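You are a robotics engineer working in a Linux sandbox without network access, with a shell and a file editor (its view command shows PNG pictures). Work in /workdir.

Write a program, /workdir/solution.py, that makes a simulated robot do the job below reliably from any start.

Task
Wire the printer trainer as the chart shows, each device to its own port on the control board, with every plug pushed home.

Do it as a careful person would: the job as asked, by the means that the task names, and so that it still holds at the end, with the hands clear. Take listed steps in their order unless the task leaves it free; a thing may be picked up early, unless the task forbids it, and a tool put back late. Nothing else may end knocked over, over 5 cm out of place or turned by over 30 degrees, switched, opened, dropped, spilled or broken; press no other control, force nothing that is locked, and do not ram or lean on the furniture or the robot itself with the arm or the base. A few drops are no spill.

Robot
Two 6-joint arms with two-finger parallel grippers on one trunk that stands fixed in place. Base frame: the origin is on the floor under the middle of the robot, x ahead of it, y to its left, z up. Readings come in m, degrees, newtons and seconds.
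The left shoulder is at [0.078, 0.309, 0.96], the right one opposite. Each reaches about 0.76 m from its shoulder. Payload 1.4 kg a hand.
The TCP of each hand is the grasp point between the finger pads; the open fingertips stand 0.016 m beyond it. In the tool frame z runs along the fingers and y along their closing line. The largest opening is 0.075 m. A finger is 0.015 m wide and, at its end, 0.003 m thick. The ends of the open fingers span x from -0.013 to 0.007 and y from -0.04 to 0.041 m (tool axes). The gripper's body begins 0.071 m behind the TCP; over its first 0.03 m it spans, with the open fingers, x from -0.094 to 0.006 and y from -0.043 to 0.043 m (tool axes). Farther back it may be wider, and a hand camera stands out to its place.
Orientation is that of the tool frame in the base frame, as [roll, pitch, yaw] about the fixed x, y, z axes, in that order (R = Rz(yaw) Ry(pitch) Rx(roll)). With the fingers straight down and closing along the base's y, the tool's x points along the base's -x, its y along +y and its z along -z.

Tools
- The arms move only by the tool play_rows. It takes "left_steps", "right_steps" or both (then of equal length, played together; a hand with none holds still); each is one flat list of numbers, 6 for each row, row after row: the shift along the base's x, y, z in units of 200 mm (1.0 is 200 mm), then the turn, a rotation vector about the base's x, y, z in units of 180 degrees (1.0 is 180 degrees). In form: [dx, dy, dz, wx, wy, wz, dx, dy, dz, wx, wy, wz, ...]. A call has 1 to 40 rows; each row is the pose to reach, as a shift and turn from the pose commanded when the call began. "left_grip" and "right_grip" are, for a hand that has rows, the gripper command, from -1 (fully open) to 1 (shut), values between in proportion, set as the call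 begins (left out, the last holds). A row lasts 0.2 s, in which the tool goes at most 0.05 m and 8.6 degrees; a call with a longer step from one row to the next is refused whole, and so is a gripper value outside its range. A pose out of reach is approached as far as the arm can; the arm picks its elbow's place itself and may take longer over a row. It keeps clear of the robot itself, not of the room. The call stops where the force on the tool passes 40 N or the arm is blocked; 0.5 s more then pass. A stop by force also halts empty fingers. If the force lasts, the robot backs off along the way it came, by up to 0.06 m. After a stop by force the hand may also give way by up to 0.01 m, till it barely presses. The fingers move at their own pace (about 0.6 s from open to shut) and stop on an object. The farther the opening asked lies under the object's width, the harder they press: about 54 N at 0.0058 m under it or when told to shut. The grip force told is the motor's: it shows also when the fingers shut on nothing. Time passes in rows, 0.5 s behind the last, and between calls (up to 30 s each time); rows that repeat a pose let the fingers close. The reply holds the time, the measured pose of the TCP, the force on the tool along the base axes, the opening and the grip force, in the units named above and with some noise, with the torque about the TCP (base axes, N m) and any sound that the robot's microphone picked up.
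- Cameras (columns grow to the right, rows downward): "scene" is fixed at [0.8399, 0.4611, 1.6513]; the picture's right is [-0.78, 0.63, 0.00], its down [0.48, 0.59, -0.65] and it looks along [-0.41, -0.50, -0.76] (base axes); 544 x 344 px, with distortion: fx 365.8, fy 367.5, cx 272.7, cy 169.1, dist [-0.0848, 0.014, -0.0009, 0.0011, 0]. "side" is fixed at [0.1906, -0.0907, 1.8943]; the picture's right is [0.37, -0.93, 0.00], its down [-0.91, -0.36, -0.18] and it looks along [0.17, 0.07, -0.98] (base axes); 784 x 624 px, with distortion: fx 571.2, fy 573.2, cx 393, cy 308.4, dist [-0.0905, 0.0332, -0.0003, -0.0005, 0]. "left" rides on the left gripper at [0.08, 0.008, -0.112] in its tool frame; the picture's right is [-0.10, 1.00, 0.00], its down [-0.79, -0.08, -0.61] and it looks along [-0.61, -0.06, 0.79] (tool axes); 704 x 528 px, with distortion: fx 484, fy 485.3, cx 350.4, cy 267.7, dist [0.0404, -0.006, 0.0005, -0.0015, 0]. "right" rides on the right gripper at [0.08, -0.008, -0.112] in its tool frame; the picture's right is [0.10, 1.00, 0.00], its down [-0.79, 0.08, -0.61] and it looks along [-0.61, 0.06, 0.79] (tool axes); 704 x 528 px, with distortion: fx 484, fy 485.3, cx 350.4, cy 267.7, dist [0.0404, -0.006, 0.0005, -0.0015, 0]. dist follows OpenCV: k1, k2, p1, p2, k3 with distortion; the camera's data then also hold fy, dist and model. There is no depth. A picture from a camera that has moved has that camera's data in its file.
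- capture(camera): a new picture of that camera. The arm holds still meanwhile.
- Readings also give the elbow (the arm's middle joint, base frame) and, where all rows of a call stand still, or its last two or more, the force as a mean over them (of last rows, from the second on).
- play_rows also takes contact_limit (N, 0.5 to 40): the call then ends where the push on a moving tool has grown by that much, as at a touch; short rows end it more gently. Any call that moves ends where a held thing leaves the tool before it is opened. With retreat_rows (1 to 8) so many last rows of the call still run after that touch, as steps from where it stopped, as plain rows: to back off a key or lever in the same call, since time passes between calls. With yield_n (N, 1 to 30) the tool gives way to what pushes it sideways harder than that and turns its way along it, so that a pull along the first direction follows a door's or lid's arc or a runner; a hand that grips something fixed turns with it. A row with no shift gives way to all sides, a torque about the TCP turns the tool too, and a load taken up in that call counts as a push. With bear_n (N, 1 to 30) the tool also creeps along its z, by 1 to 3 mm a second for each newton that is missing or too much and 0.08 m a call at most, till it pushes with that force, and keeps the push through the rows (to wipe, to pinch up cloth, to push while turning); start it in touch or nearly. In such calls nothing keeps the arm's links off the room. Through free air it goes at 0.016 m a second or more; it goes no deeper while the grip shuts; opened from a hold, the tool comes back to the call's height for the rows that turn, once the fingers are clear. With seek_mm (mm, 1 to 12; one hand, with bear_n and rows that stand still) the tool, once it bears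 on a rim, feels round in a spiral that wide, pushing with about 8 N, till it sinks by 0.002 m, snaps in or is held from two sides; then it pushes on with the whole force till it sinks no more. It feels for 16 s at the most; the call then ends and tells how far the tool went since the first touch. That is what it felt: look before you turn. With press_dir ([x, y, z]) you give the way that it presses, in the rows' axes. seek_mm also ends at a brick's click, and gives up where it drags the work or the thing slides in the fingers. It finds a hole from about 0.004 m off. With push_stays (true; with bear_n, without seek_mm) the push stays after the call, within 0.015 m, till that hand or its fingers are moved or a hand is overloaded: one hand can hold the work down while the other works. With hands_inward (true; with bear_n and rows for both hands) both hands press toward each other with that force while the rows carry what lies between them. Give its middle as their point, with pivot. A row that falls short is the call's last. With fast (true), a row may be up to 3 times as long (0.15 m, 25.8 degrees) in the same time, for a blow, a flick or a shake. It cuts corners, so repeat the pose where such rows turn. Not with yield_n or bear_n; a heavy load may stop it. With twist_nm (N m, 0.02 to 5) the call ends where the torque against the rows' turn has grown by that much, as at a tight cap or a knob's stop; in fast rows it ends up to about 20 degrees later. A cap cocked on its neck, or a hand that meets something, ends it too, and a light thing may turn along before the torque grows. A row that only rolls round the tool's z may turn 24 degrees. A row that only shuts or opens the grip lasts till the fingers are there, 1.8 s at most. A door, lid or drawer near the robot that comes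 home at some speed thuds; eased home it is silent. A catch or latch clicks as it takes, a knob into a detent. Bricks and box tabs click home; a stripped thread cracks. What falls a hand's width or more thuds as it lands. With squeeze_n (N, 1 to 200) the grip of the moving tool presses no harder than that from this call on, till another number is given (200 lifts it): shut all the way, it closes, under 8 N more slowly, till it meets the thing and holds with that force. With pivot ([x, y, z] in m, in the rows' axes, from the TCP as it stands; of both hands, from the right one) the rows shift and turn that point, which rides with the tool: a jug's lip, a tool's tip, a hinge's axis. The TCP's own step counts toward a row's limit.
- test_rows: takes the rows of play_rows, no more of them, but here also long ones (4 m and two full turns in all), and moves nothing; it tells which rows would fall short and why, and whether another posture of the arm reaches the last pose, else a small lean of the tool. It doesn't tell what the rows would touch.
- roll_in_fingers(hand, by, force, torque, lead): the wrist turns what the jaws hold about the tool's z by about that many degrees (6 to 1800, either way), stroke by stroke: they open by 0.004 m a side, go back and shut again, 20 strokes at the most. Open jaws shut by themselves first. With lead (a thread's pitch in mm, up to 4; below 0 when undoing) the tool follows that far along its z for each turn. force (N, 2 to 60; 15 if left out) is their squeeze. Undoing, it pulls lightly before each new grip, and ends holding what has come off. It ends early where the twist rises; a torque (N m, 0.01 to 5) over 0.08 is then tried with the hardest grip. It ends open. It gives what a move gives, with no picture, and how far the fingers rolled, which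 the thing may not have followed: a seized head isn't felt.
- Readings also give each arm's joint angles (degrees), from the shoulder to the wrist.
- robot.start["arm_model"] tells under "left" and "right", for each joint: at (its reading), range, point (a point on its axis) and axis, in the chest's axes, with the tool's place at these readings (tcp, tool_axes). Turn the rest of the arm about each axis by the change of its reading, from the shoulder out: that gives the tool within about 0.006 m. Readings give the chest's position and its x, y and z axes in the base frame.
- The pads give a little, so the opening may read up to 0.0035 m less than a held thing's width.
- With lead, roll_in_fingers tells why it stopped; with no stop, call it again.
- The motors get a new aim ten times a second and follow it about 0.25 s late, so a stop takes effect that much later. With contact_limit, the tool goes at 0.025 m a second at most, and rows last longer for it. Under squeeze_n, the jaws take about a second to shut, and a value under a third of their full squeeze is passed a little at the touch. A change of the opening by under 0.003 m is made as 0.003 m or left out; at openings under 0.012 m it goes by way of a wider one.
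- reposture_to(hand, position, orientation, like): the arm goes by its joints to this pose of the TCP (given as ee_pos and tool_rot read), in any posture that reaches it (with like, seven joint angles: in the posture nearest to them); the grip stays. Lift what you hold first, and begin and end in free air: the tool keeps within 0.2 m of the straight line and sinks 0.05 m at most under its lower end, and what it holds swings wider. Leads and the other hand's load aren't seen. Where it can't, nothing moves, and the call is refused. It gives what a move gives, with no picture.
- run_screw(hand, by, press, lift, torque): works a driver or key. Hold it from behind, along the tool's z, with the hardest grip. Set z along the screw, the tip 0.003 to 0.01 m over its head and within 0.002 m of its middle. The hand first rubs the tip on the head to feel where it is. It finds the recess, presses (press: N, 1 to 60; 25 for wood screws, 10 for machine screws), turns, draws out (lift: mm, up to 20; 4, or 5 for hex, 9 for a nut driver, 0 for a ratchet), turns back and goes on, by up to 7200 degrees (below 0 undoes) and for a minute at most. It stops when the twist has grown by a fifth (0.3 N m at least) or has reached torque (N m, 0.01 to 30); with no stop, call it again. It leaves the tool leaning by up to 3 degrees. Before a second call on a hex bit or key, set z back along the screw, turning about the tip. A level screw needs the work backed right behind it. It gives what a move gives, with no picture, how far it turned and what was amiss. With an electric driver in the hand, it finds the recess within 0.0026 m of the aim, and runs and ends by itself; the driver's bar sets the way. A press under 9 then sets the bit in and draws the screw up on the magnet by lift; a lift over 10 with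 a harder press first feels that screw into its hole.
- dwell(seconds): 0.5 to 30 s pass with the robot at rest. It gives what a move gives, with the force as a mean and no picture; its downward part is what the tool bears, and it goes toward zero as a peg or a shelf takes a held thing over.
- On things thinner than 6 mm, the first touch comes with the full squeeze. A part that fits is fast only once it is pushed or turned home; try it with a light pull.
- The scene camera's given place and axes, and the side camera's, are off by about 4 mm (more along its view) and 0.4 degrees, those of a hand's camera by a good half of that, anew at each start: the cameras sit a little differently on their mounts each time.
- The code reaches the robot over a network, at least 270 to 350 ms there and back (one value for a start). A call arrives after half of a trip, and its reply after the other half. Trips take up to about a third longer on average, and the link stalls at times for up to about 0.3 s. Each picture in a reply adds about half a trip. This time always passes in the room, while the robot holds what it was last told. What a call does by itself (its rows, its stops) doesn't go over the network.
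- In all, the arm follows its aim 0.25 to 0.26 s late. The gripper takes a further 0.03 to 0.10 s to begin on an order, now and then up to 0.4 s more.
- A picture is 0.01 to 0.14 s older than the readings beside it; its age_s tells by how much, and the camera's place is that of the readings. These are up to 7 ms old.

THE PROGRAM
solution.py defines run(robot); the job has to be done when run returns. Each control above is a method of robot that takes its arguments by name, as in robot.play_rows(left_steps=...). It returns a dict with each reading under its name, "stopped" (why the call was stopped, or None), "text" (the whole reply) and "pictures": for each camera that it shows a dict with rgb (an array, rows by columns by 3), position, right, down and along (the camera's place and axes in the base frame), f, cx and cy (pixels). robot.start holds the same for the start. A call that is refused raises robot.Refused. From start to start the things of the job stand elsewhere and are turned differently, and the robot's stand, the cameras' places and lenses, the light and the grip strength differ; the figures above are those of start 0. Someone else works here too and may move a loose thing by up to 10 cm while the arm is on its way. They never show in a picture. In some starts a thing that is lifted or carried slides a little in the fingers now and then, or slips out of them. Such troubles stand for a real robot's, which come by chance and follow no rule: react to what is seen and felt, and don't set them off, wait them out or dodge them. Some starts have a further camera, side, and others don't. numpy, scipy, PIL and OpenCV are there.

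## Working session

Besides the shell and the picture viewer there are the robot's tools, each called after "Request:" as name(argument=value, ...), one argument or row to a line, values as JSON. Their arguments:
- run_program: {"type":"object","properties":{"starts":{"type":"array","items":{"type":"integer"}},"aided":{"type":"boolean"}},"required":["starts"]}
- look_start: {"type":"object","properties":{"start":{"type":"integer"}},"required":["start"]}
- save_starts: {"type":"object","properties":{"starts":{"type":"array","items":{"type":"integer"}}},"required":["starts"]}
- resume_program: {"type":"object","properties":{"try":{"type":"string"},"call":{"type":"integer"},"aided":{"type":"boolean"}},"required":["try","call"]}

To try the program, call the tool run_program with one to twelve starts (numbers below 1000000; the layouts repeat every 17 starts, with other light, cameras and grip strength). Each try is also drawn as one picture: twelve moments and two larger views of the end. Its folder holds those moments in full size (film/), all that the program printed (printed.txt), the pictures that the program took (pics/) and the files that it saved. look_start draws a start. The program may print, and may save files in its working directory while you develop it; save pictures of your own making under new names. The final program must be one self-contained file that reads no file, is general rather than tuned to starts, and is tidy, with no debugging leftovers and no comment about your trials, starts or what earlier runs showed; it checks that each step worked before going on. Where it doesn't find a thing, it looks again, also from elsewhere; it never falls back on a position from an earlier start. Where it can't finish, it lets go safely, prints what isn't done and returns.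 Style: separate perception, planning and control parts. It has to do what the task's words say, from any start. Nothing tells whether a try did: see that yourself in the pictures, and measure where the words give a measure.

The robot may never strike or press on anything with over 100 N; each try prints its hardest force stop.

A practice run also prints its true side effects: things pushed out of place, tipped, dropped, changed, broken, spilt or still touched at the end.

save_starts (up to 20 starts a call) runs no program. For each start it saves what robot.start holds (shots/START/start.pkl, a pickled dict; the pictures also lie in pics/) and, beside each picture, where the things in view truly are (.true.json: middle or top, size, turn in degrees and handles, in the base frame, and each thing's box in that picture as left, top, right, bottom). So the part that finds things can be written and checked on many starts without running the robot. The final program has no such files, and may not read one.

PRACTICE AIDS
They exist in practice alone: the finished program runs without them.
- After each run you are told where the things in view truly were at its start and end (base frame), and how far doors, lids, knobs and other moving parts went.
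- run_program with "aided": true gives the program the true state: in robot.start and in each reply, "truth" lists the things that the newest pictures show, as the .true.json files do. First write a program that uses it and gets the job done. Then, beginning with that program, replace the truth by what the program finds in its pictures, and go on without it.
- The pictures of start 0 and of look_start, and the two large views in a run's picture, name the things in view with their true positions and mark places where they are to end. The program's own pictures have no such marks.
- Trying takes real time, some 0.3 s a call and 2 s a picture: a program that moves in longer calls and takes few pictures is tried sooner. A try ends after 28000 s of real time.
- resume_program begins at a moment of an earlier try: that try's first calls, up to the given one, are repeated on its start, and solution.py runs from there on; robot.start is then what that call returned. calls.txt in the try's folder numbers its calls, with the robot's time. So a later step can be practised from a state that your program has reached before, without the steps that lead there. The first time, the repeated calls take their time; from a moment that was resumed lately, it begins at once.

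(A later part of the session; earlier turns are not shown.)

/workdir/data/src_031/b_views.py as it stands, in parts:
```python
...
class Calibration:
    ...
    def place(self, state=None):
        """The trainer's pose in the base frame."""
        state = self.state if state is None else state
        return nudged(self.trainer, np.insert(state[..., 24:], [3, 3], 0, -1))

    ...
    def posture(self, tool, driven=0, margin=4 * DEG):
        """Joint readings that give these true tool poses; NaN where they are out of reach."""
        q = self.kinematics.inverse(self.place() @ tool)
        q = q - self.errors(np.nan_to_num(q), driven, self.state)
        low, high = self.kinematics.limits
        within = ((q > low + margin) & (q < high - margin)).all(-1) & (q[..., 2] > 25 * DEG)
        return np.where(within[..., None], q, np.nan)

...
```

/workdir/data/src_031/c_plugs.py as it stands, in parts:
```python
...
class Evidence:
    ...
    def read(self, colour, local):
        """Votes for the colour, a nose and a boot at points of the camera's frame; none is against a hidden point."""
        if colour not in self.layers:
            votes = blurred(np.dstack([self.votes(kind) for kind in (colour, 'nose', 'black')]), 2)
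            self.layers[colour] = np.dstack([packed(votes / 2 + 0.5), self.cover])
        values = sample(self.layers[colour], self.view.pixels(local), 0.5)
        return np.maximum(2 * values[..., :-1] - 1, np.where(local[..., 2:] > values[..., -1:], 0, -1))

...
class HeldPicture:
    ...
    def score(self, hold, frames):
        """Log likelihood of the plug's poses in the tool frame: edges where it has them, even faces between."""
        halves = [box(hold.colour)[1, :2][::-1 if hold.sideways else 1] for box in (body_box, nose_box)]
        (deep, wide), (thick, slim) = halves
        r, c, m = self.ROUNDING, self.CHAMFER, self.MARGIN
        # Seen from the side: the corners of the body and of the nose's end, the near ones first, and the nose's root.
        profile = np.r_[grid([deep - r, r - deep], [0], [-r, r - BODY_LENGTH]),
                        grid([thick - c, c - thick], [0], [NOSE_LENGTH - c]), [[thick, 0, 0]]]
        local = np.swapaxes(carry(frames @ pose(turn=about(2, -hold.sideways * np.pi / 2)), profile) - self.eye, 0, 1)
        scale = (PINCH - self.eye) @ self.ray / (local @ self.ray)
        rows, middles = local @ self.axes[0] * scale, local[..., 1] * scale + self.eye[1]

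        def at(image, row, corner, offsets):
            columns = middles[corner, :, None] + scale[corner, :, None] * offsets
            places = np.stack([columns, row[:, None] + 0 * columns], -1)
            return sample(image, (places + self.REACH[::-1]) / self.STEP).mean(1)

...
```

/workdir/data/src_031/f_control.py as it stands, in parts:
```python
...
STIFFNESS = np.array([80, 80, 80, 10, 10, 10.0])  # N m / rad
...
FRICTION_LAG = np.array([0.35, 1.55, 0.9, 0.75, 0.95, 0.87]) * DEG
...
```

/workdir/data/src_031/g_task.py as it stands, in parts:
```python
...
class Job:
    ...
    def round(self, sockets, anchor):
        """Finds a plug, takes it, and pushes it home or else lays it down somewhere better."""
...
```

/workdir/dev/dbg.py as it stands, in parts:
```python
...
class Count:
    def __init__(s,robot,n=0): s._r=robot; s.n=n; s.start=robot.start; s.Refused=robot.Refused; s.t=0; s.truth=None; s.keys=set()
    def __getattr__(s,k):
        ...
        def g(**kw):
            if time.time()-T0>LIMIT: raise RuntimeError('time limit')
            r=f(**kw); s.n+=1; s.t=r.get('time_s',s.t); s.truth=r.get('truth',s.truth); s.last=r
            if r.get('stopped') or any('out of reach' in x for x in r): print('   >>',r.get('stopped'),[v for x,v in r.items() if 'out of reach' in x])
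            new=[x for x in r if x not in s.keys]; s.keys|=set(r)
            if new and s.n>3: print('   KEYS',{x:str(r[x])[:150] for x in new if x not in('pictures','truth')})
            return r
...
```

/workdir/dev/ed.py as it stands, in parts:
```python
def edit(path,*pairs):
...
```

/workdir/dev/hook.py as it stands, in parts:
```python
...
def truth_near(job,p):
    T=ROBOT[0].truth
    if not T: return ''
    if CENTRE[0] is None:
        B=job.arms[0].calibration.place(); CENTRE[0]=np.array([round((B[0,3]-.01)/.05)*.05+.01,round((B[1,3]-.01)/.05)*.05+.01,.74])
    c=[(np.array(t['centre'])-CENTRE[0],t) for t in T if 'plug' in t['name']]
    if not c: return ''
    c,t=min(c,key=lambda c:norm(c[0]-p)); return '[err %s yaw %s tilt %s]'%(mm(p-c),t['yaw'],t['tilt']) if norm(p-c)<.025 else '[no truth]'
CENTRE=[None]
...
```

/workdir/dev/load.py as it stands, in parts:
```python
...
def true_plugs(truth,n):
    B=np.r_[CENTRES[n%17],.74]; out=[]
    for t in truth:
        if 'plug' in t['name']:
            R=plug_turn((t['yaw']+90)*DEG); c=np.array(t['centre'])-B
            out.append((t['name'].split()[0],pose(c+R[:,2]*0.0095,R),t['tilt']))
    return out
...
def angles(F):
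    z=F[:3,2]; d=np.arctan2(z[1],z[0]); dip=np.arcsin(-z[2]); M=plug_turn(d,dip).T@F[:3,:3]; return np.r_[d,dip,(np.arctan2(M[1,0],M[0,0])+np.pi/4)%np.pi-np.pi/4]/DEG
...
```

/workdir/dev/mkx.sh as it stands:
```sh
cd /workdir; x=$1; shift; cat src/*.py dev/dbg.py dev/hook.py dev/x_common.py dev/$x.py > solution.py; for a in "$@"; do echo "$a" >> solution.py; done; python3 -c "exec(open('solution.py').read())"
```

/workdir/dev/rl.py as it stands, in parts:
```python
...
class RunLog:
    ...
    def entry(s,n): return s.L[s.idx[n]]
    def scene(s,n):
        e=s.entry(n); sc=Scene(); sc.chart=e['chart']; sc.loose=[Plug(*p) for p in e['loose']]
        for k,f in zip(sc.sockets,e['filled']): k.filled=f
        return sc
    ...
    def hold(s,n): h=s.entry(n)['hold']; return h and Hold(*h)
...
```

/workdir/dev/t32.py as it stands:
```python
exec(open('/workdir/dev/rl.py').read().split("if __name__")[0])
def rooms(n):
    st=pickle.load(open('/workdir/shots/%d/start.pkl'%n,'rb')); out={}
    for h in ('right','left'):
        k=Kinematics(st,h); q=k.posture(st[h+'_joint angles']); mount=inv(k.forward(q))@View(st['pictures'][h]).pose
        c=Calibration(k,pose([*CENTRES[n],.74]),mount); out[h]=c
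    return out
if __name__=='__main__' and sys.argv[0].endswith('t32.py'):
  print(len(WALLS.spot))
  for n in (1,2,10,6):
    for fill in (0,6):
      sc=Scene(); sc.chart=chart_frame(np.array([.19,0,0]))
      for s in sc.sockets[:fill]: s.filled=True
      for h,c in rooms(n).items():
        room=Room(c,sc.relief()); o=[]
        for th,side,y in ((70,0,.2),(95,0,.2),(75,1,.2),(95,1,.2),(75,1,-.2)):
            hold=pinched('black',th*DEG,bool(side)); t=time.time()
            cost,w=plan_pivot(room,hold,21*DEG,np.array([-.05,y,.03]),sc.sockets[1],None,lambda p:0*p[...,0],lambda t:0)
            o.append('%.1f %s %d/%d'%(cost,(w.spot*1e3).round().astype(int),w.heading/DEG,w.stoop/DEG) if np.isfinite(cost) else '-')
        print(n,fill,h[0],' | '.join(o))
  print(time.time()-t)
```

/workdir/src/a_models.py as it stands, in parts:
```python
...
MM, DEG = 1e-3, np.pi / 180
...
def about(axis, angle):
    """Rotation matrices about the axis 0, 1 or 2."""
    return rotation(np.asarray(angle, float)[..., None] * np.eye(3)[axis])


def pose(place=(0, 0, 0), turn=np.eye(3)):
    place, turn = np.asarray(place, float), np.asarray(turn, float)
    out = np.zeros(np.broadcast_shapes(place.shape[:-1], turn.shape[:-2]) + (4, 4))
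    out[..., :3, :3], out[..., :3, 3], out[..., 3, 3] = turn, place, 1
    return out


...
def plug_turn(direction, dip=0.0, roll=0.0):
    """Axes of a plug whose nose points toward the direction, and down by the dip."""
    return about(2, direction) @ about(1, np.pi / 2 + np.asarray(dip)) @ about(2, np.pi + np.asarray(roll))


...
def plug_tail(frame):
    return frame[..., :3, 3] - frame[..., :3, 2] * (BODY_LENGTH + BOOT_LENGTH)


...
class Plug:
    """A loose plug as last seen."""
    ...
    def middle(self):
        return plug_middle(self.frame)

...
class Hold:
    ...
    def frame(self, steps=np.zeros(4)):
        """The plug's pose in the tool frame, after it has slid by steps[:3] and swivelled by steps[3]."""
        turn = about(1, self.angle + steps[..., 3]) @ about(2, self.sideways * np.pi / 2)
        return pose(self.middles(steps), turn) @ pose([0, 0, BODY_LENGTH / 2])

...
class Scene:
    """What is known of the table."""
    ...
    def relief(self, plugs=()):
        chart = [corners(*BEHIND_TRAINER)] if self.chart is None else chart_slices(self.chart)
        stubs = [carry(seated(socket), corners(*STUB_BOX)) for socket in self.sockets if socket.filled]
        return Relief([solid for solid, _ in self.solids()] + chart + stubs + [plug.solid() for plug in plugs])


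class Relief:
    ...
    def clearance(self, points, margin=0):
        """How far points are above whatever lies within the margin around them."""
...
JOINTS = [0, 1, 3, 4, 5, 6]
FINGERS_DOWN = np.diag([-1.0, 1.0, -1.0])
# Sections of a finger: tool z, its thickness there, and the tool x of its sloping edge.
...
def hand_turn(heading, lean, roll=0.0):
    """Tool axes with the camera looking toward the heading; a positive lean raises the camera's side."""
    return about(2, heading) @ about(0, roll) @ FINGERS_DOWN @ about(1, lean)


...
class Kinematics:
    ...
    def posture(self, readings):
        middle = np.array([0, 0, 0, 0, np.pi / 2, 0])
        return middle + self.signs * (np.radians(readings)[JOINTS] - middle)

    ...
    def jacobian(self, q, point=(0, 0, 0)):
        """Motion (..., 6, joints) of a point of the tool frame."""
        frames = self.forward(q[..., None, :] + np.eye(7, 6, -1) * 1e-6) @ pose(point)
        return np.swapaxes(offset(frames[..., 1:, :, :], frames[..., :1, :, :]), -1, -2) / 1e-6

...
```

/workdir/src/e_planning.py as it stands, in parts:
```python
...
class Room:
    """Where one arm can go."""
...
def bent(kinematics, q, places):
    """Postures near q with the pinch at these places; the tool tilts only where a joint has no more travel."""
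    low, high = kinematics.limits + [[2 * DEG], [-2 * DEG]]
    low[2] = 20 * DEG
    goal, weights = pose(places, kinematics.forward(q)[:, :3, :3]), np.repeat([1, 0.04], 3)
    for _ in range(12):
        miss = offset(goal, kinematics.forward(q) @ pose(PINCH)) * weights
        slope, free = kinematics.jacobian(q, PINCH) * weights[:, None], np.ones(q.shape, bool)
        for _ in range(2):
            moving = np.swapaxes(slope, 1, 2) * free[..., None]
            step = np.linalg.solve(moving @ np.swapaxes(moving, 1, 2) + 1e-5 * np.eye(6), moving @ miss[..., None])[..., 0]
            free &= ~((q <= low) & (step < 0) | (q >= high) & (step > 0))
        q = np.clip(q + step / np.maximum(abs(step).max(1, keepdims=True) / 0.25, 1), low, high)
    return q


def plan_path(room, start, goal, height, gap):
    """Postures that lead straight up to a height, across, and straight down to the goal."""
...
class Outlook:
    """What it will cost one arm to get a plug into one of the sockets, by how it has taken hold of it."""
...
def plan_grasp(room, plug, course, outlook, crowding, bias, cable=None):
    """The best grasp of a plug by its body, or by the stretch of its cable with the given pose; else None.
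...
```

View /workdir/runs/031_start2/film.png

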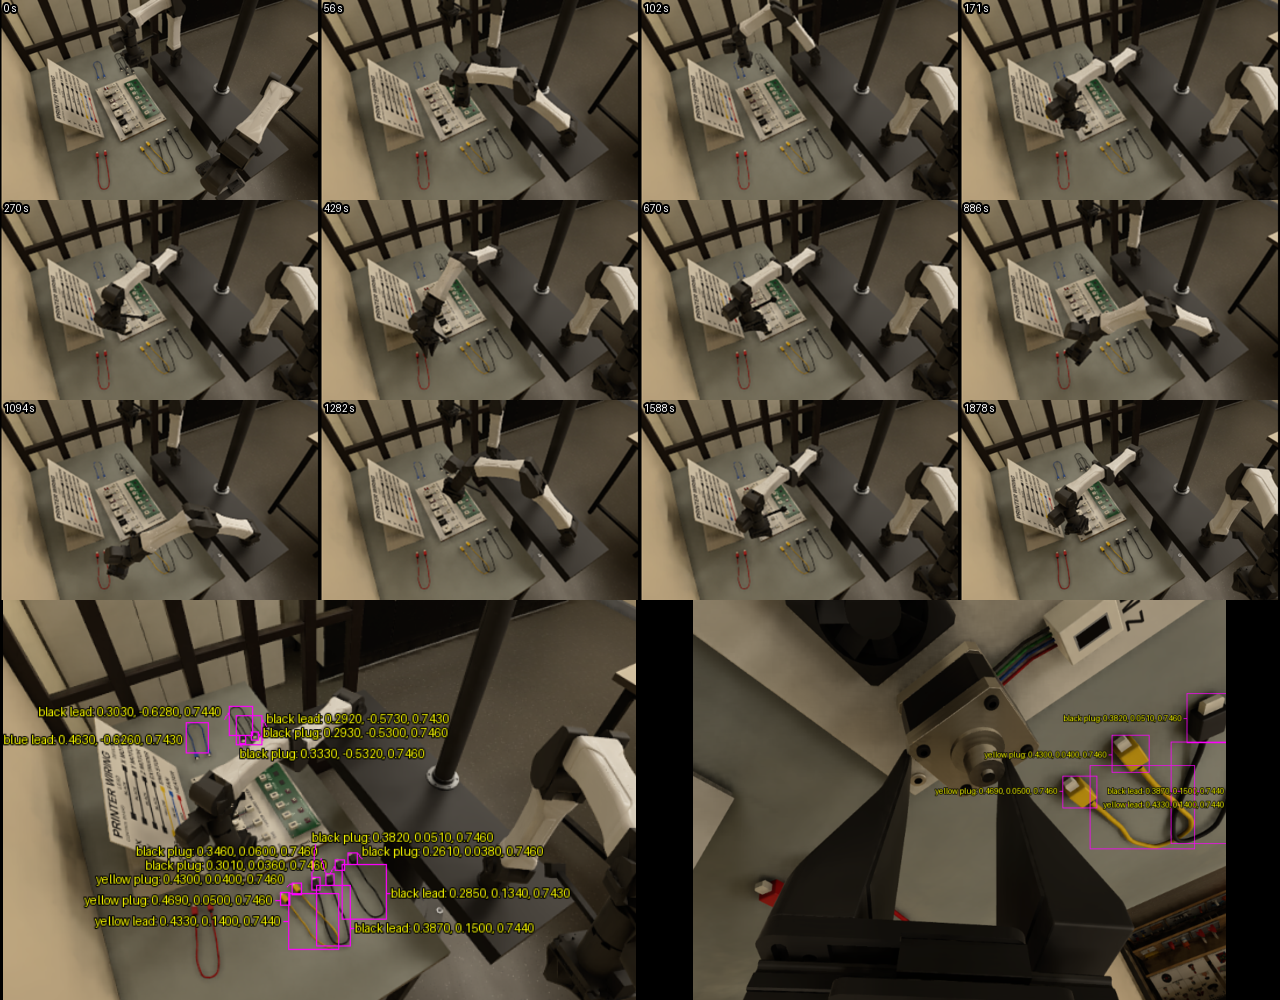

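```bash
cd /workdir; sed -n 44,50p runs/031_start2/calls.txt | cut -c1-300; grep -E 'choose_grasp|!!' runs/031_start2/out.txt | cut -c1-150 | awk '{$1="";$2="";print}' | uniq -c | head -50; python3 - <<'EOF'
exec(open('/workdir/dev/t32.py').read().split("if __name__=='__main__' and sys.argv[0].endswith('t32")[0])
R=RunLog('031_2'); e=R.entry(44); c=rooms(2)['right']; c.trainer,c.state=e['trainer'],e['state']
room=Room(c,R.scene(44).relief()); print(c.kinematics.limits/DEG)
tool=pose(np.array([227,220,45])*MM,hand_turn(50*DEG,-35*DEG)); g=c.posture(tool,margin=0); print(g/DEG)
P=plan_path(room,e['q'],g,.16,.013)
for q in P: T=c.tool(q); J=c.kinematics.jacobian(q); print((q/DEG).round(),(T[:3,3]*1e3).round(),round(room.clearance(T,.037)*1e3), norm((inv(J.T)@(FRICTION_LAG*STIFFNESS*[1,1,-1,1,0,0]))[:3]).round(), norm((inv(J.T)@(FRICTION_LAG*STIFFNESS*[1,1,1,1,0,0]))[:3]).round())
EOF
```

```text
44 143.9 s capture
45 152.3 s play_rows
46 153.5 s play_rows
47 155.3 s play_rows
48 156.7 s play_rows
49 158.6 s play_rows
50 160.0 s play_rows
      1   choose_grasp -> right [227. 220. 6.] cost 16.1 [ 50. -35. 0.] hold [ 4.6 0. 10.6] 121.9 open 37
      7   !! travel the right arm was stopped
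      1   choose_grasp -> right [227. 222. 6.] cost 17.5 [ 50. -35. 0.] hold [ 4.6 -0. 10.5] 126.7 open 37
     15   !! travel the right arm was stopped
      1   choose_grasp -> right [227. 222. 7.] cost 17.9 [ 62. -35. -15.] hold [ 5.9 0. 12.5] 122.9 open 22
      1   !! travel the right arm was stopped
      1   choose_grasp -> right [227. 222. 7.] cost 19.4 [ 62. -35. -15.] hold [ 5.9 0. 12.4] 123.8 open 22
      9   !! travel the right arm was stopped
      1   choose_grasp -> right [226. 222. 7.] cost 20.4 [ 50. -35. 0.] hold [ 4.3 0. 10.2] 125.5 open 37
      1   !! travel the right arm was stopped
      1   choose_grasp -> left [226. 222. 7.] cost 20.4 [ 86. 15. -30.] hold [28.1 0. 18.5] 81.7 open 13 CABLE
      1   !! take the fingers did not close on the plug
      1   choose_grasp -> right [230. 221. 6.] cost 15.7 [-80. 15. 30.] hold [-45.8 -0. 1.1] -63.2 open 28 CABLE
      1   !! take the fingers did not close on the plug
      1   choose_grasp -> right [230. 221. 7.] cost 17.4 [-84. 25. 30.] hold [-59.2 -0. -12.4] -74.0 open 28 CABLE
      1   !! take the fingers did not close on the plug
      1   choose_grasp -> right [230. 221. 7.] cost 17.8 [ 9. -35. 30.] hold [-15.3 -0. 29.3] -7.8 open 28 CABLE
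      1   !! take the fingers did not close on the plug
      1   choose_grasp -> right [230. 221. 7.] cost 22.5 [-79. 5. 30.] hold [-31.2 -0. 3. ] -113.0 open 13 CABLE
      1   !! take the fingers did not close on the plug
      1   choose_grasp -> left [227. 220. 7.] cost 17.3 [ 19. -35. -15.] hold [43.1 -0. 38.5] -1.8 open 28 CABLE
      1   !! take the fingers did not close on the plug
      1   choose_grasp -> right [228. 219. 6.] cost 16.4 [ 95. -35. -30.] hold [ 71.2 0. -31.7] 85.2 open 28 CABLE
     19   !! travel the right arm was stopped
      1   choose_grasp -> left [228. 219. 6.] cost 17.8 [-122. -25. 30.] hold [-22. 0. 104.] 58.6 side open 28 CABLE
      1   !! take the fingers did not close on the plug
      1   choose_grasp -> left [265. 211. 7.] cost 17.9 [ 33. -35. -30.] hold [68.5 -0. 43.7] -3.9 side open 28 CABLE
      1   !! take the fingers did not close on the plug
      1   choose_grasp -> right [227. 219. 7.] cost 22.1 [ 54. -35. 0.] hold [ 4.2 -0. 10.1] 125.8 open 37
      2   !! travel the right arm was stopped
      1   choose_grasp -> left [227. 220. 7.] cost 17.9 [ 29. -35. -15.] hold [48.2 -0. 69.1] -10.5 open 28 CABLE
      1   !! take the fingers did not close on the plug
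      1   choose_grasp -> left [227. 219. 6.] cost 18.2 [-25. -35. 0.] hold [-30.6 -0. 68.6] -10.2 open 28 CABLE
      1   !! take the fingers did not close on the plug
      1   choose_grasp -> right [227. 220. 7.] cost 21.1 [ 66. -35. -15.] hold [30.3 -0. -4.1] 123.1 open 13 CABLE
      1   !! travel the right arm was stopped
      1   choose_grasp -> right [227. 220. 7.] cost 18.1 [100. -25. -30.] hold [ 54.1 0. -14.5] 83.0 open 28 CABLE
      3   !! travel the right arm was stopped
      1   choose_grasp -> right [228. 219. 6.] cost 18.2 [-32. -35. 30.] hold [-48.2 -0. 44.6] -2.9 open 28 CABLE
      1   !! take the fingers did not close on the plug
      1   choose_grasp -> left [228. 219. 7.] cost 17.8 [ 51. -5. -30.] hold [54.4 -0. 86.6] -38.3 open 28 CABLE
      1   !! take the fingers did not close on the plug
      1   choose_grasp -> right [228. 219. 7.] cost 24.0 [ 53. -35. 0.] hold [ 4.4 0. 10.3] 125.6 open 37
      3   !! travel the right arm was stopped
      1   choose_grasp -> left [227. 219. 6.] cost 17.9 [-22. -35. 0.] hold [-25.4 -0. 94. ] -4.8 open 28 CABLE
      1   !! take the fingers did not close on the plug
      1   choose_grasp -> right [227. 220. 7.] cost 18.4 [-80. 15. 30.] hold [-60.9 -0. -5.8] -75.0 open 28 CABLE
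      1   !! take the fingers did not close on the plug
      1   choose_grasp -> left [228. 220. 6.] cost 18.9 [-78. -25. 30.] hold [-73.9 -0. 41.7] -21.8 open 28 CABLE
      1   !! take the fingers did not close on the plug
[[-148.  -88.    2.  -88.    2. -118.]
 [ 173.  118.  175.   88.  178.  118.]]
[ 24.49  74.99  32.41  34.5   75.84 -20.76]
[  14.   45.   64.   64.   98. -105.] [148.  -5. 148.] 108 22.0 5.0
[  14.   45.   61.   68.   98. -105.] [149.  -5. 164.] 124 24.0 5.0
[ 16.  46.  59.  66.  96. -98.] [154.  11. 163.] 130 25.0 5.0
[ 17.  47.  56.  65.  95. -92.] [159.  27. 163.] 132 26.0 5.0
[ 18.  49.  54.  64.  94. -86.] [165.  42. 162.] 143 27.0 5.0
[ 19.  50.  51.  63.  92. -79.] [170.  58. 161.] 142 29.0 5.0
[ 20.  52.  48.  62.  91. -73.] [176.  74. 161.] 136 32.0 5.0
[ 21.  54.  45.  62.  89. -67.] [181.  90. 160.] 135 35.0 5.0
[ 21.  56.  41.  61.  88. -61.] [187. 106. 159.] 121 40.0 5.0
[ 22.  58.  37.  60.  86. -55.] [193. 122. 158.] 120 47.0 5.0
[ 22.  61.  31.  60.  84. -49.] [198. 139. 157.] 106 60.0 5.0
[ 23.  65.  24.  62.  83. -44.] [204. 155. 156.] 104 103.0 7.0
[ 23.  68.  20.  60.  81. -38.] [210. 171. 155.] 126 170.0 10.0
[ 24.  68.  20.  56.  79. -32.] [216. 187. 153.] 133 170.0 10.0
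[ 24.  69.  20.  52.  78. -26.] [222. 204. 151.] 133 170.0 10.0
[ 25.  70.  20.  48.  76. -20.] [228. 220. 150.] 133 170.0 10.0
[ 25.  72.  20.  48.  76. -20.] [228. 220. 129.] 112 170.0 10.0
[ 24.  74.  20.  47.  76. -21.] [228. 220. 108.] 92 170.0 10.0
[ 24.  76.  20.  46.  76. -21.] [227. 220.  88.] 71 170.0 10.0
[ 24.  75.  28.  39.  76. -21.] [227. 220.  66.] 50 73.0 6.0
[ 24.  75.  32.  35.  76. -21.] [227. 220.  45.] 28 57.0 5.0
```

```bash
cd /workdir; cat > /tmp/e5.py <<'EOF'
exec(open('/workdir/dev/ed.py').read())
edit('src/c_plugs.py','about(2, -hold.sideways * np.pi / 2)','about(2, -np.pi / 2 * hold.sideways)')
edit('dev/hook.py','B=job.arms[0].calibration.place();','B=job.arms[0].calibration.trainer;')
edit('dev/dbg.py',"            r=f(**kw);","            if s.stops>25: raise RuntimeError('many stops')\n            r=f(**kw); s.stops=s.stops*.98+bool(r.get('stopped'));","s.keys=set()","s.keys=set(); s.stops=0","if new and s.n>3:","if 0:")
EOF
python3 /tmp/e5.py; sed -i 's/s.stops>25/s.stops>12/' dev/dbg.py; cat src/d_cables.py; cat > dev/t33.py <<'EOF'
exec(open('/workdir/dev/t32.py').read().split("if __name__=='__main__' and sys.argv[0].endswith('t32")[0])
def start_plugs(n):
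    T={}
    for f in glob.glob('/workdir/shots/%d/pics/*.true.json'%n):
        d=json.load(open(f)); d=d if isinstance(d,list) else d['things']
        for t in d: T[t['name'],tuple(t['centre'])]=t
    return [Plug(c,F) for c,F,_ in true_plugs(T.values(),n)],[t for t in T.values() if 'plug' not in t['name'] and 'lead' not in t['name']]
if __name__=='__main__' and sys.argv[0].endswith('t33.py'):
  for n in range(17):
    P,rest=start_plugs(n); print(n,CENTRES[n],' '.join('%s%s/%d'%(p.colour[:3],(p.middle()[:2]*1e3).round().astype(int),angles(p.frame)[0]) for p in P if p.colour!='black'))
  print(rest)
EOF
python3 dev/t33.py
```

```text
# ---------------------------------------------------------------------------------------- cables

class Trail:
    """The likely courses of a cable from a plug's tail, followed step by step through the pictures."""
    STEP = 8 * MM

    def __init__(self, frame, colour, sights, relief, length, width=300):
        generator = np.random.default_rng(0)
        self.points, self.ways = [plug_tail(frame)[None]], [-frame[None, :3, 2]]
        self.scores, self.parents = [np.zeros(1)], [np.zeros(1, int)]
        for _ in range(round(length / self.STEP)):
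            parents = np.resize(np.arange(len(self.points[-1])), 14 * width)
            bends = generator.normal(0, 0.22, (len(parents), 3))
            before = self.ways[-1][parents]
            ways = unit(before + np.cross(bends, before))
            both = self.points[-1][parents, None] + ways[:, None] * [[self.STEP / 2], [self.STEP]]
            votes = np.array([sight.read(colour, sight.local(both))[..., 0].mean(1) for sight in sights])
            height = relief.clearance(both[:, 1])
            scores = (self.scores[-1][parents] + (0.25 * votes + 0.5 * np.minimum(votes, 0)).sum(0)
                      - 3 * (1 - (ways * before).sum(1)) - ramp(height, 0, -6 * MM) - 0.04 * ramp(height, 4 * MM, 10 * MM))
            order = np.argsort(-scores)
            cells = np.c_[np.round(both[order, 1] / (3 * MM)), np.round(ways[order] * 2)] @ 512.0 ** np.arange(6)
            kept = order[np.sort(np.unique(cells, return_index=True)[1])[:width]]
            for history, new in zip((self.points, self.ways, self.scores, self.parents), (both[:, 1], ways, scores, parents)):
                history.append(new[kept])

    def course(self, step=-1, index=0):
        points = []
        for i in range(step % len(self.points), -1, -1):
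            points.append(self.points[i][index])
            index = self.parents[i][index]
        return np.array(points[::-1])

    def joined(self, other):
        """The best course of a lead's length that runs from this plug to the other: its score and points."""
        best, course, count = -np.inf, None, round(CABLE_LENGTH / self.STEP)
        for i in range(2, len(self.points), 3):
            for j in range(max(count - i - 3, 0), min(count - i + 4, len(other.points))):
                apart = cdist(self.points[i], other.points[j], 'sqeuclidean') / (5 * MM) ** 2
                scores = (self.scores[i][:, None] + other.scores[j] - apart - 4 * (1 + self.ways[i] @ other.ways[j].T)
                          - 0.5 * (i + j - count) ** 2)
                if scores.max() > best:
                    a, b = np.unravel_index(scores.argmax(), scores.shape)
                    best, course = scores.max(), np.r_[self.course(i, a), other.course(j, b)[-2::-1]]
        return best, course


def crowding(sights, points):
    """How surely a cable or plug is at each point (0 to 1): all the pictures that show the point must agree."""
    worst, count = np.ones(points.shape[:-1]), np.zeros(points.shape[:-1])
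    for sight in sights:
        pixels = sight.view.project(points)
        shown = sample(sight.view.clear, pixels) > 0.5
        worst = np.minimum(worst, np.where(shown, sample(sight.clutter(), pixels), 1))
        count += shown
    return worst * np.minimum(count, 2) ** 2 / 4


def abreast(plug, other):
    """Whether two plugs lie side by side on the table, as the ends of an untouched lead do."""
    apart = other.middle() - plug.middle()
    return (20 * MM < norm(apart) < 60 * MM and abs(apart @ plug.frame[:3, 2]) < 20 * MM
            and plug.frame[:3, 2] @ other.frame[:3, 2] > 0.85 and max(plug.middle()[2], other.middle()[2]) < 14 * MM)


def mate_odds(socket, plugs, before, sights, relief):
    """Log odds of each loose plug being the other end of the lead in the socket.

    It should lie near, have moved since before, and have a cable that runs to the socket and to no other plug.
    """
    root = Trail(seated(socket), socket.colour, sights, relief, 0.25)
    trails = [Trail(plug.frame, plug.colour, sights, relief, 0.25) for plug in plugs]
    odds = []
    for plug, trail in zip(plugs, trails):
        link = root.joined(trail)[0]
        rival = max([trail.joined(other)[0] for other in trails if other is not trail], default=0)
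        paired = max(ramp(rival, 0, 12), any(abreast(plug, other) for other in plugs))
        moved = min([norm(plug.solid().mean(0) - other.solid().mean(0)) for other in before], default=1)
        span = norm(plug.middle() - socket.mouth)
        plug.why = (max(link, -99), paired, moved * 1e3, span * 1e3)
        odds.append(8 * ramp(link, -8, 8) - 5 * paired + 6 * ramp(moved, 4 * MM, 20 * MM) - 2 * ramp(span, 0.16, 0.26) - 3)
    return np.array(odds)
0 (0.51, -0.19) yel[  5 269]/-111 yel[ 42 255]/-111
1 (0.51, 0.01) yel[  8 241]/-94 yel[ 48 238]/-94
2 (0.41, -0.24) yel[ 20 280]/-82 yel[ 59 290]/-81
3 (0.41, -0.23) yel[ 13 217]/-83 yel[ 53 223]/-83
4 (0.46, -0.24) yel[ 11 288]/-68 yel[ 48 303]/-68
5 (0.51, -0.14) yel[  6 218]/-62 yel[ 42 237]/-62
6 (0.41, -0.09) yel[ 45 307]/-74 yel[ 61 316]/-83
7 (0.51, -0.09) yel[ -1 283]/-73 yel[ 38 291]/-73
8 (0.41, -0.19) yel[-12 245]/-109 yel[ 25 231]/-109
9 (0.41, -0.24) yel[ 16 253]/-89 yel[ 49 250]/-91
10 (0.51, -0.24) yel[  7 253]/-98 yel[ 47 247]/-98
11 (0.46, -0.14) yel[  1 246]/-66 yel[ 38 261]/-66
12 (0.41, -0.19) yel[  7 276]/-83 yel[ 42 272]/-85
13 (0.41, -0.24) yel[ 21 298]/-95 yel[ 61 295]/-95
14 (0.41, -0.09) yel[ 11 251]/-99 yel[ 51 245]/-99
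15 (0.46, -0.14) yel[ 14 227]/-85 yel[ 53 224]/-87
16 (0.51, -0.09) yel[-43 291]/-86 yel[-14 292]/-89
[]
```

```bash
cd /workdir; for d in runs/031_start* runs/029_start{0,4,6,9,12}; do echo -n "${d##*/} "; sed '/round ====/q' $d/out.txt | grep -E '^ +(red|blue) ' | awk '{$1=$1;print}' | sed 's/ \[err.*//; s/\[no truth\]//; s/\.\([] ]\)/\1/g' | tr '\n' '|'; grep -m1 locate_chart $d/out.txt | sed 's/.*array//'; done; for s in 1 11 14 16; do python3 dev/sum.py 031_$s | head -8; done
```

```text
031_start1 blue [ 94 -298 6] [64 -1 -3] q3.22/4 |blue [ 58 -280 6] [64 -1 -4] q3.28/5 |red [132 279 7] [-127 2 3] q2.99/4 |red [164 254 6] [-127 2 4] q2.33/3 |([189. , -31.7,  -0. ]), -13)
031_start10 blue [ 57 -231 7] [92 -0 1] q2.95/5 |blue [ 17 -233 6] [92 1 -5] q2.26/4 |red [162 197 6] [-130 1 3] q2.61/4 |red [131 222 6] [-130 1 2] q2.43/3 |([181.2, -68.2,   0. ]), 3)
031_start11 blue [ 180 -216 6] [74 -1 -5] q2.39/3 |red [ 83 250 6] [-82 -1 3] q3.54/4 |red [123 256 6] [-82 -1 4] q3.14/4 |([201.6,  44.1,  -0. ]), -4)
031_start13 blue [ 57 -293 6] [115 0 -4] q2.23/3 |blue [ 93 -276 6] [114 2 -2] q2.14/3 |red [102 239 6] [-92 0 3] q4.29/5 |red [142 238 6] [-91 0 5] q3.30/4 |([192.8,  13.4,   0. ]), 3)
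031_start14 blue [ 89 -266 6] [88 -0 -3] q3.95/5 |blue [ 50 -267 6] [87 -0 -2] q3.81/5 |red [178 237 6] [-84 -1 5] q2.73/3 |red [218 242 6] [-84 -0 6] q2.31/3 |([219.7, -44.5,   0. ]), 11)
031_start15 blue [ 84 -242 6] [93 2 -2] q2.40/3 |blue [ 44 -245 7] [95 1 -1] q2.82/4 |red [102 278 6] [-63 0 4] q2.67/3 |red [139 293 6] [-64 -0 3] q1.82/2 |([238.5,  88.8,  -0. ]), -16)
031_start16 blue [ 150 -283 6] [78 -1 -3] q3.59/4 |blue [ 111 -274 6] [77 1 -2] q3.33/4 |red [133 286 6] [-73 -0 3] q3.48/4 |red [171 298 6] [-73 0 3] q2.97/3 |([221.7,  31.8,  -0. ]), -7)
031_start2 blue [ 85 -293 6] [81 2 -4] q3.18/4 |blue [223 33 58] [80 2 94] q0.91/2 |red [228 222 7] [-108 -2 7] q3.39/4 |red [208 35 31] [83 -0 96] q1.06/2 |([187.1, -76.4,  -0. ]), -6)
031_start3 blue [ 66 -272 6] [100 -3 -1] q3.00/4 |blue [ 106 -266 6] [102 -4 -4] q3.26/5 |red [ 78 301 6] [-102 -1 4] q2.73/3 |red [117 292 6] [-102 0 6] q2.64/3 |([234.9, -61.2,   0. ]), 3)
031_start5 blue [ 112 -258 6] [72 -0 -5] q3.48/5 |blue [ 74 -245 6] [72 -0 -3] q2.94/4 |red [ 69 316 6] [-107 1 2] q2.73/3 |red [107 304 7] [-106 1 3] q1.95/2 |([241.9,  41.2,   0. ]), 4)
031_start7 blue [ 75 -284 7] [59 1 -3] q2.45/3 |blue [ 98 -294 7] [69 -1 -3] q2.23/3 |red [ 212 -154 30] [-93 3 50] q1.99/3 |red [152 203 6] [-115 1 1] q2.16/3 |([214.9, -99. ,  -0. ]), -12)
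031_start8 blue [ 86 -285 6] [99 -0 -2] q2.42/3 |blue [ 126 -278 5] [102 -1 -4] q2.48/3 |red [175 210 6] [-106 2 6] q1.94/3 |red [195 44 33] [ 96 -5 -33] q1.07/2 |([197.2, -69.5,   0. ]), 4)
029_start0 blue [ 84 -235 6] [66 -1 -1] q3.27/4 |blue [ 48 -219 6] [65 0 86] q2.43/4 |red [116 259 6] [-98 1 4] q2.74/3 |red [155 252 7] [-99 -0 4] q2.79/3 |([205.5, -22.3,  -0. ]), -5)
029_start4 blue [ 79 -221 6] [88 1 -5] q3.33/5 |blue [ 119 -222 6] [88 1 -4] q3.18/4 |red [ 83 248 6] [-72 -0 1] q4.15/5 |red [120 261 6] [-71 -0 3] q2.40/3 |([214.6,   9.8,  -0. ]), -10)
029_start6 blue [ 134 -285 6] [111 -3 -3] q2.28/3 |blue [ 96 -298 6] [112 -3 -2] q2.30/3 |red [141 222 6] [-95 2 4] q2.62/3 |red [181 218 6] [-94 1 5] q1.83/3 |([183.1, -72.5,   0. ]), 2)
029_start9 blue [216 146 59] [ 92 -1 105] q1.64/3 |blue [ 211 -214 6] [129 -3 -2] q1.51/2 |red [ 92 220 6] [-78 1 -0] q3.57/5 |red [131 226 6] [-76 -0 4] q3.41/4 |([192.4,  39.8,   0. ]), 1)
029_start12 blue [ 122 -265 6] [93 2 -4] q2.40/3 |blue [ 82 -269 6] [94 1 -3] q2.52/3 |red [128 288 11] [-90 18 22] q1.08/2 |red [160 276 19] [-97 4 133] q0.99/2 |([ 217.3, -102.5,    0. ]), 4)
## 031_start1
 chk0
37 pHEAT v4 L[132 279 6] c14 t125 STOP lay
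Traceback (most recent call last):
TypeError: The numpy boolean negative, the `-` operator, is not supported, use the `~` operator or t
74 210 end, cpu 30 real 237 mem 332
## 031_start11
 chk0
36 pHEAT v3 L[83 250 6] c11 t-75 lay
64 pHEAT v3 R[-90 180 18] c8 t94 lay
Traceback (most recent call last):
TypeError: The numpy boolean negative, the `-` operator, is not supported, use the `~` operator or t
96 266 end, cpu 31 real 276 mem 327
## 031_start14
 chk0
38 pHEAT v3 L[178 237 6] c14 t-82 lay
83 pHEAT v3 R[-50 175 18] c7 t85 lay
Traceback (most recent call last):
TypeError: The numpy boolean negative, the `-` operator, is not supported, use the `~` operator or t
115 320 end, cpu 35 real 329 mem 330
## 031_start16
 chk0
37 pHEAT v3 L[132 286 6] c15 t-55 lay
65 pHEAT v3 R[-170 118 7] c6 t83 lay
Traceback (most recent call last):
TypeError: The numpy boolean negative, the `-` operator, is not supported, use the `~` operator or t
96 281 end, cpu 30 real 289 mem 324
```

```bash
cd /workdir; cat > dev/t34.py <<'EOF'
exec(open('/workdir/dev/t33.py').read().split("if __name__=='__main__' and sys.argv[0].endswith('t33")[0])
import re
for d in sorted(glob.glob('/workdir/runs/029_start*')+glob.glob('/workdir/runs/031_start*')):
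    L=pickle.load(open(d+'/log.pkl','rb')); st=[int(m[1]) for m in re.finditer(r'(\d+) +[\d.]+ +!! (\w+) the \w+ arm was stopped',open(d+'/out.txt').read())]
    print(d[-11:],' '.join('%.0f%s%s'%(e['q'][2]/DEG,(e['stack']or['-'])[-1][0],'!'*any(-4<s-e['n']<6 for s in st)) for e in L if e['q'][2]<47*DEG)[:400])
k=rooms(2)['right'].kinematics; print(k.links,k.shoulder,k.tool,k.base[:3,3])
EOF
python3 dev/t34.py
```

```text
/029_start0 42- 41- 39- 46- 45r 46a 43t 43r 39r 43r 38r 41r 40r
/029_start1 37- 30- 44p 43i 41g 43r 40r 41p
029_start10 36- 39- 36l 45- 42- 39r 40g 40r 37g 44r 45r
029_start11 45- 31l 46t
029_start12 36- 38- 46a 47g
/029_start2 45l 41r 39r 44t
/029_start3 32- 45- 44r 39r
/029_start4 37- 35- 35l 40- 47t
/029_start5 45- 37- 40- 42- 41- 46- 43r 31r 46p 41r 43r
/029_start6 41r! 41r
/029_start8 45- 37g
/029_start9 45- 39- 34- 35- 43r
/031_start1 37- 38r 45a
031_start10 36- 47- 38l 40-
031_start11 44- 32l 43r 33l
031_start13 34- 41- 31-
031_start14 45r 44a 41a 41a 42a
031_start15 36-
031_start16 36- 34- 45- 35r 37a 42a
/031_start2 35- 35- 47l 33r! 34r! 36r! 35r! 34r 32r 34r 34r 33r 40r! 31r 32r 47l 38r! 32r 44l 38r 46l 32r! 33r! 32r 32r 40r! 46l 31r 31r 46l 42r 47l 41r! 43r 32a!
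/031_start3 33- 44- 40l 40r
/031_start5 45- 38- 41- 42- 42- 46- 42r
/031_start7 44- 44- 44- 45r
/031_start8 44-
[ 0.  +0.26j -0.06+0.25j  0.  +0.07j] (0.01994918155904171+0.0409j) [0.04 0.   0.17] [ 0.06 -0.3   0.92]
```

```bash
cd /workdir; cat > /tmp/e6.py <<'EOF'
exec(open('/workdir/dev/ed.py').read())
edit('src/a_models.py',"FINGERS_DOWN = ","LEAST_ELBOW = 32 * DEG  # any straighter, and the joints' friction reads as a force that stops the arm\nFINGERS_DOWN = ")
edit('src/b_views.py','(q[..., 2] > 25 * DEG)','(q[..., 2] > LEAST_ELBOW + margin / 2 - 2 * DEG)')
edit('src/e_planning.py','low[2] = 20 * DEG','low[2] = LEAST_ELBOW')
EOF
python3 /tmp/e6.py; cat > dev/t35.py <<'EOF'
exec(open('/workdir/dev/t32.py').read().split("if __name__=='__main__' and sys.argv[0].endswith('t32")[0])
import re
for a in sys.argv[1:]: exec(a)
for n in range(17):
    d=(glob.glob('/workdir/runs/031_start%d'%n)+glob.glob('/workdir/runs/029_start%d'%n))[0]; R=RunLog(d[-13:].split('/')[-1].replace('start','')); txt=open(d+'/out.txt').read().split('round ====')[0]
    C=rooms(n); sc=Scene()
    for e in R.L[:22]: C[e['hand']].trainer,C[e['hand']].state=e['trainer'],e['state']; sc.chart=e['chart'] if e['chart'] is not None else sc.chart
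    for col in ('red','blue'):
        P=[Plug(col,pose(np.array(m[1].split(),float)*MM,plug_turn(float(m[2].split()[0])*DEG))@pose([0,0,.01])) for m in re.finditer(col+r' \[(.*?)\] \[(.*?)\] q',txt) if float(m[1].split()[2])<12]
        o=[]
        for p in P:
            course=plug_tail(p.frame)-np.outer(np.arange(18)*.008,p.frame[:3,2]); course[:,2]=.002; best=[]
            for h in C:
                room=Room(C[h],sc.relief([q for q in P if q is not p])); out=Outlook(room,p,[s for s in sc.sockets if s.colour==col][:1],None)
                g=plan_grasp(room,p,course,out,lambda x:0*x[...,0],lambda t:0)
                if g: best.append('%s c%.0f t%.0f e%.0f'%(h[0],g.cost,g.hold.angle/DEG,C[h].posture(g.tool,margin=0)[2]/DEG))
            o.append('%s %s'%((p.middle()[:2]*1e3).round().astype(int),' '.join(best) or 'NONE'))
        print(n,col,' | '.join(o))
EOF
python3 dev/t35.py
```

```text
0 red [116 259] l c16 t88 e36 | [155 252] l c18 t-79 e39
0 blue [  84 -235] r c5 t75 e47 | [  48 -219] r c3 t75 e59
1 red [132 279] l c13 t125 e44 | [164 254] NONE
1 blue [  94 -298] r c5 t75 e60 | [  58 -280] r c4 t75 e78
2 red [228 222] r c15 t125 e37
2 blue [  85 -293] r c5 t75 e55
3 red [ 78 301] r c13 t115 e55 l c11 t75 e71 | [117 292] r c15 t115 e38 l c12 t75 e47
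3 blue [  66 -272] r c5 t85 e50 | [ 106 -266] r c6 t95 e46
4 red [ 83 248] r c11 t98 e44 l c11 t-65 e56 | [120 261] l c12 t-55 e58
4 blue [  79 -221] r c5 t75 e51 | [ 119 -222] r c7 t85 e48
5 red [ 69 316] l c13 t-105 e40 | [107 304] l c14 t-85 e45
5 blue [ 112 -258] r c7 t85 e57 | [  74 -245] r c4 t75 e57
6 red [141 222] l c11 t75 e55 | [181 218] l c12 t65 e52
6 blue [ 134 -285] r c6 t85 e52 | [  96 -298] r c5 t75 e47
7 red [152 203] NONE
7 blue [  75 -284] r c5 t65 e67 | [  98 -294] r c7 t75 e71
8 red [175 210] r c14 t125 e37 l c15 t88 e42
8 blue [  86 -285] r c5 t75 e47 | [ 126 -278] r c6 t95 e44
9 red [ 92 220] r c8 t75 e38 l c11 t-65 e63 | [131 226] r c10 t95 e55 l c12 t-55 e63
9 blue [ 211 -214] r c14 t108 e45
10 red [162 197] NONE | [131 222] NONE
10 blue [  57 -231] r c6 t85 e56 | [  17 -233] r c4 t85 e51
11 red [ 83 250] l c11 t-75 e51 | [123 256] l c12 t65 e54
11 blue [ 180 -216] r c9 t85 e38
12 red [128 288] r c15 t128 e38 l c11 t65 e70
12 blue [ 122 -265] r c6 t95 e47 | [  82 -269] r c4 t75 e55
13 red [102 239] r c11 t98 e50 l c11 t75 e50 | [142 238] r c13 t125 e43 l c12 t-55 e58
13 blue [  57 -293] r c6 t95 e59 | [  93 -276] r c6 t95 e43
14 red [178 237] l c13 t-55 e46 | [218 242] l c15 t75 e40
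14 blue [  89 -266] r c4 t75 e72 | [  50 -267] r c4 t75 e88
15 red [102 278] l c11 t-75 e52 | [139 293] l c12 t-65 e48
15 blue [  84 -242] r c4 t75 e53 | [  44 -245] r c3 t75 e60
16 red [133 286] l c13 t55 e34 | [171 298] NONE
16 blue [ 150 -283] r c10 t78 e39 | [ 111 -274] r c7 t65 e54
```

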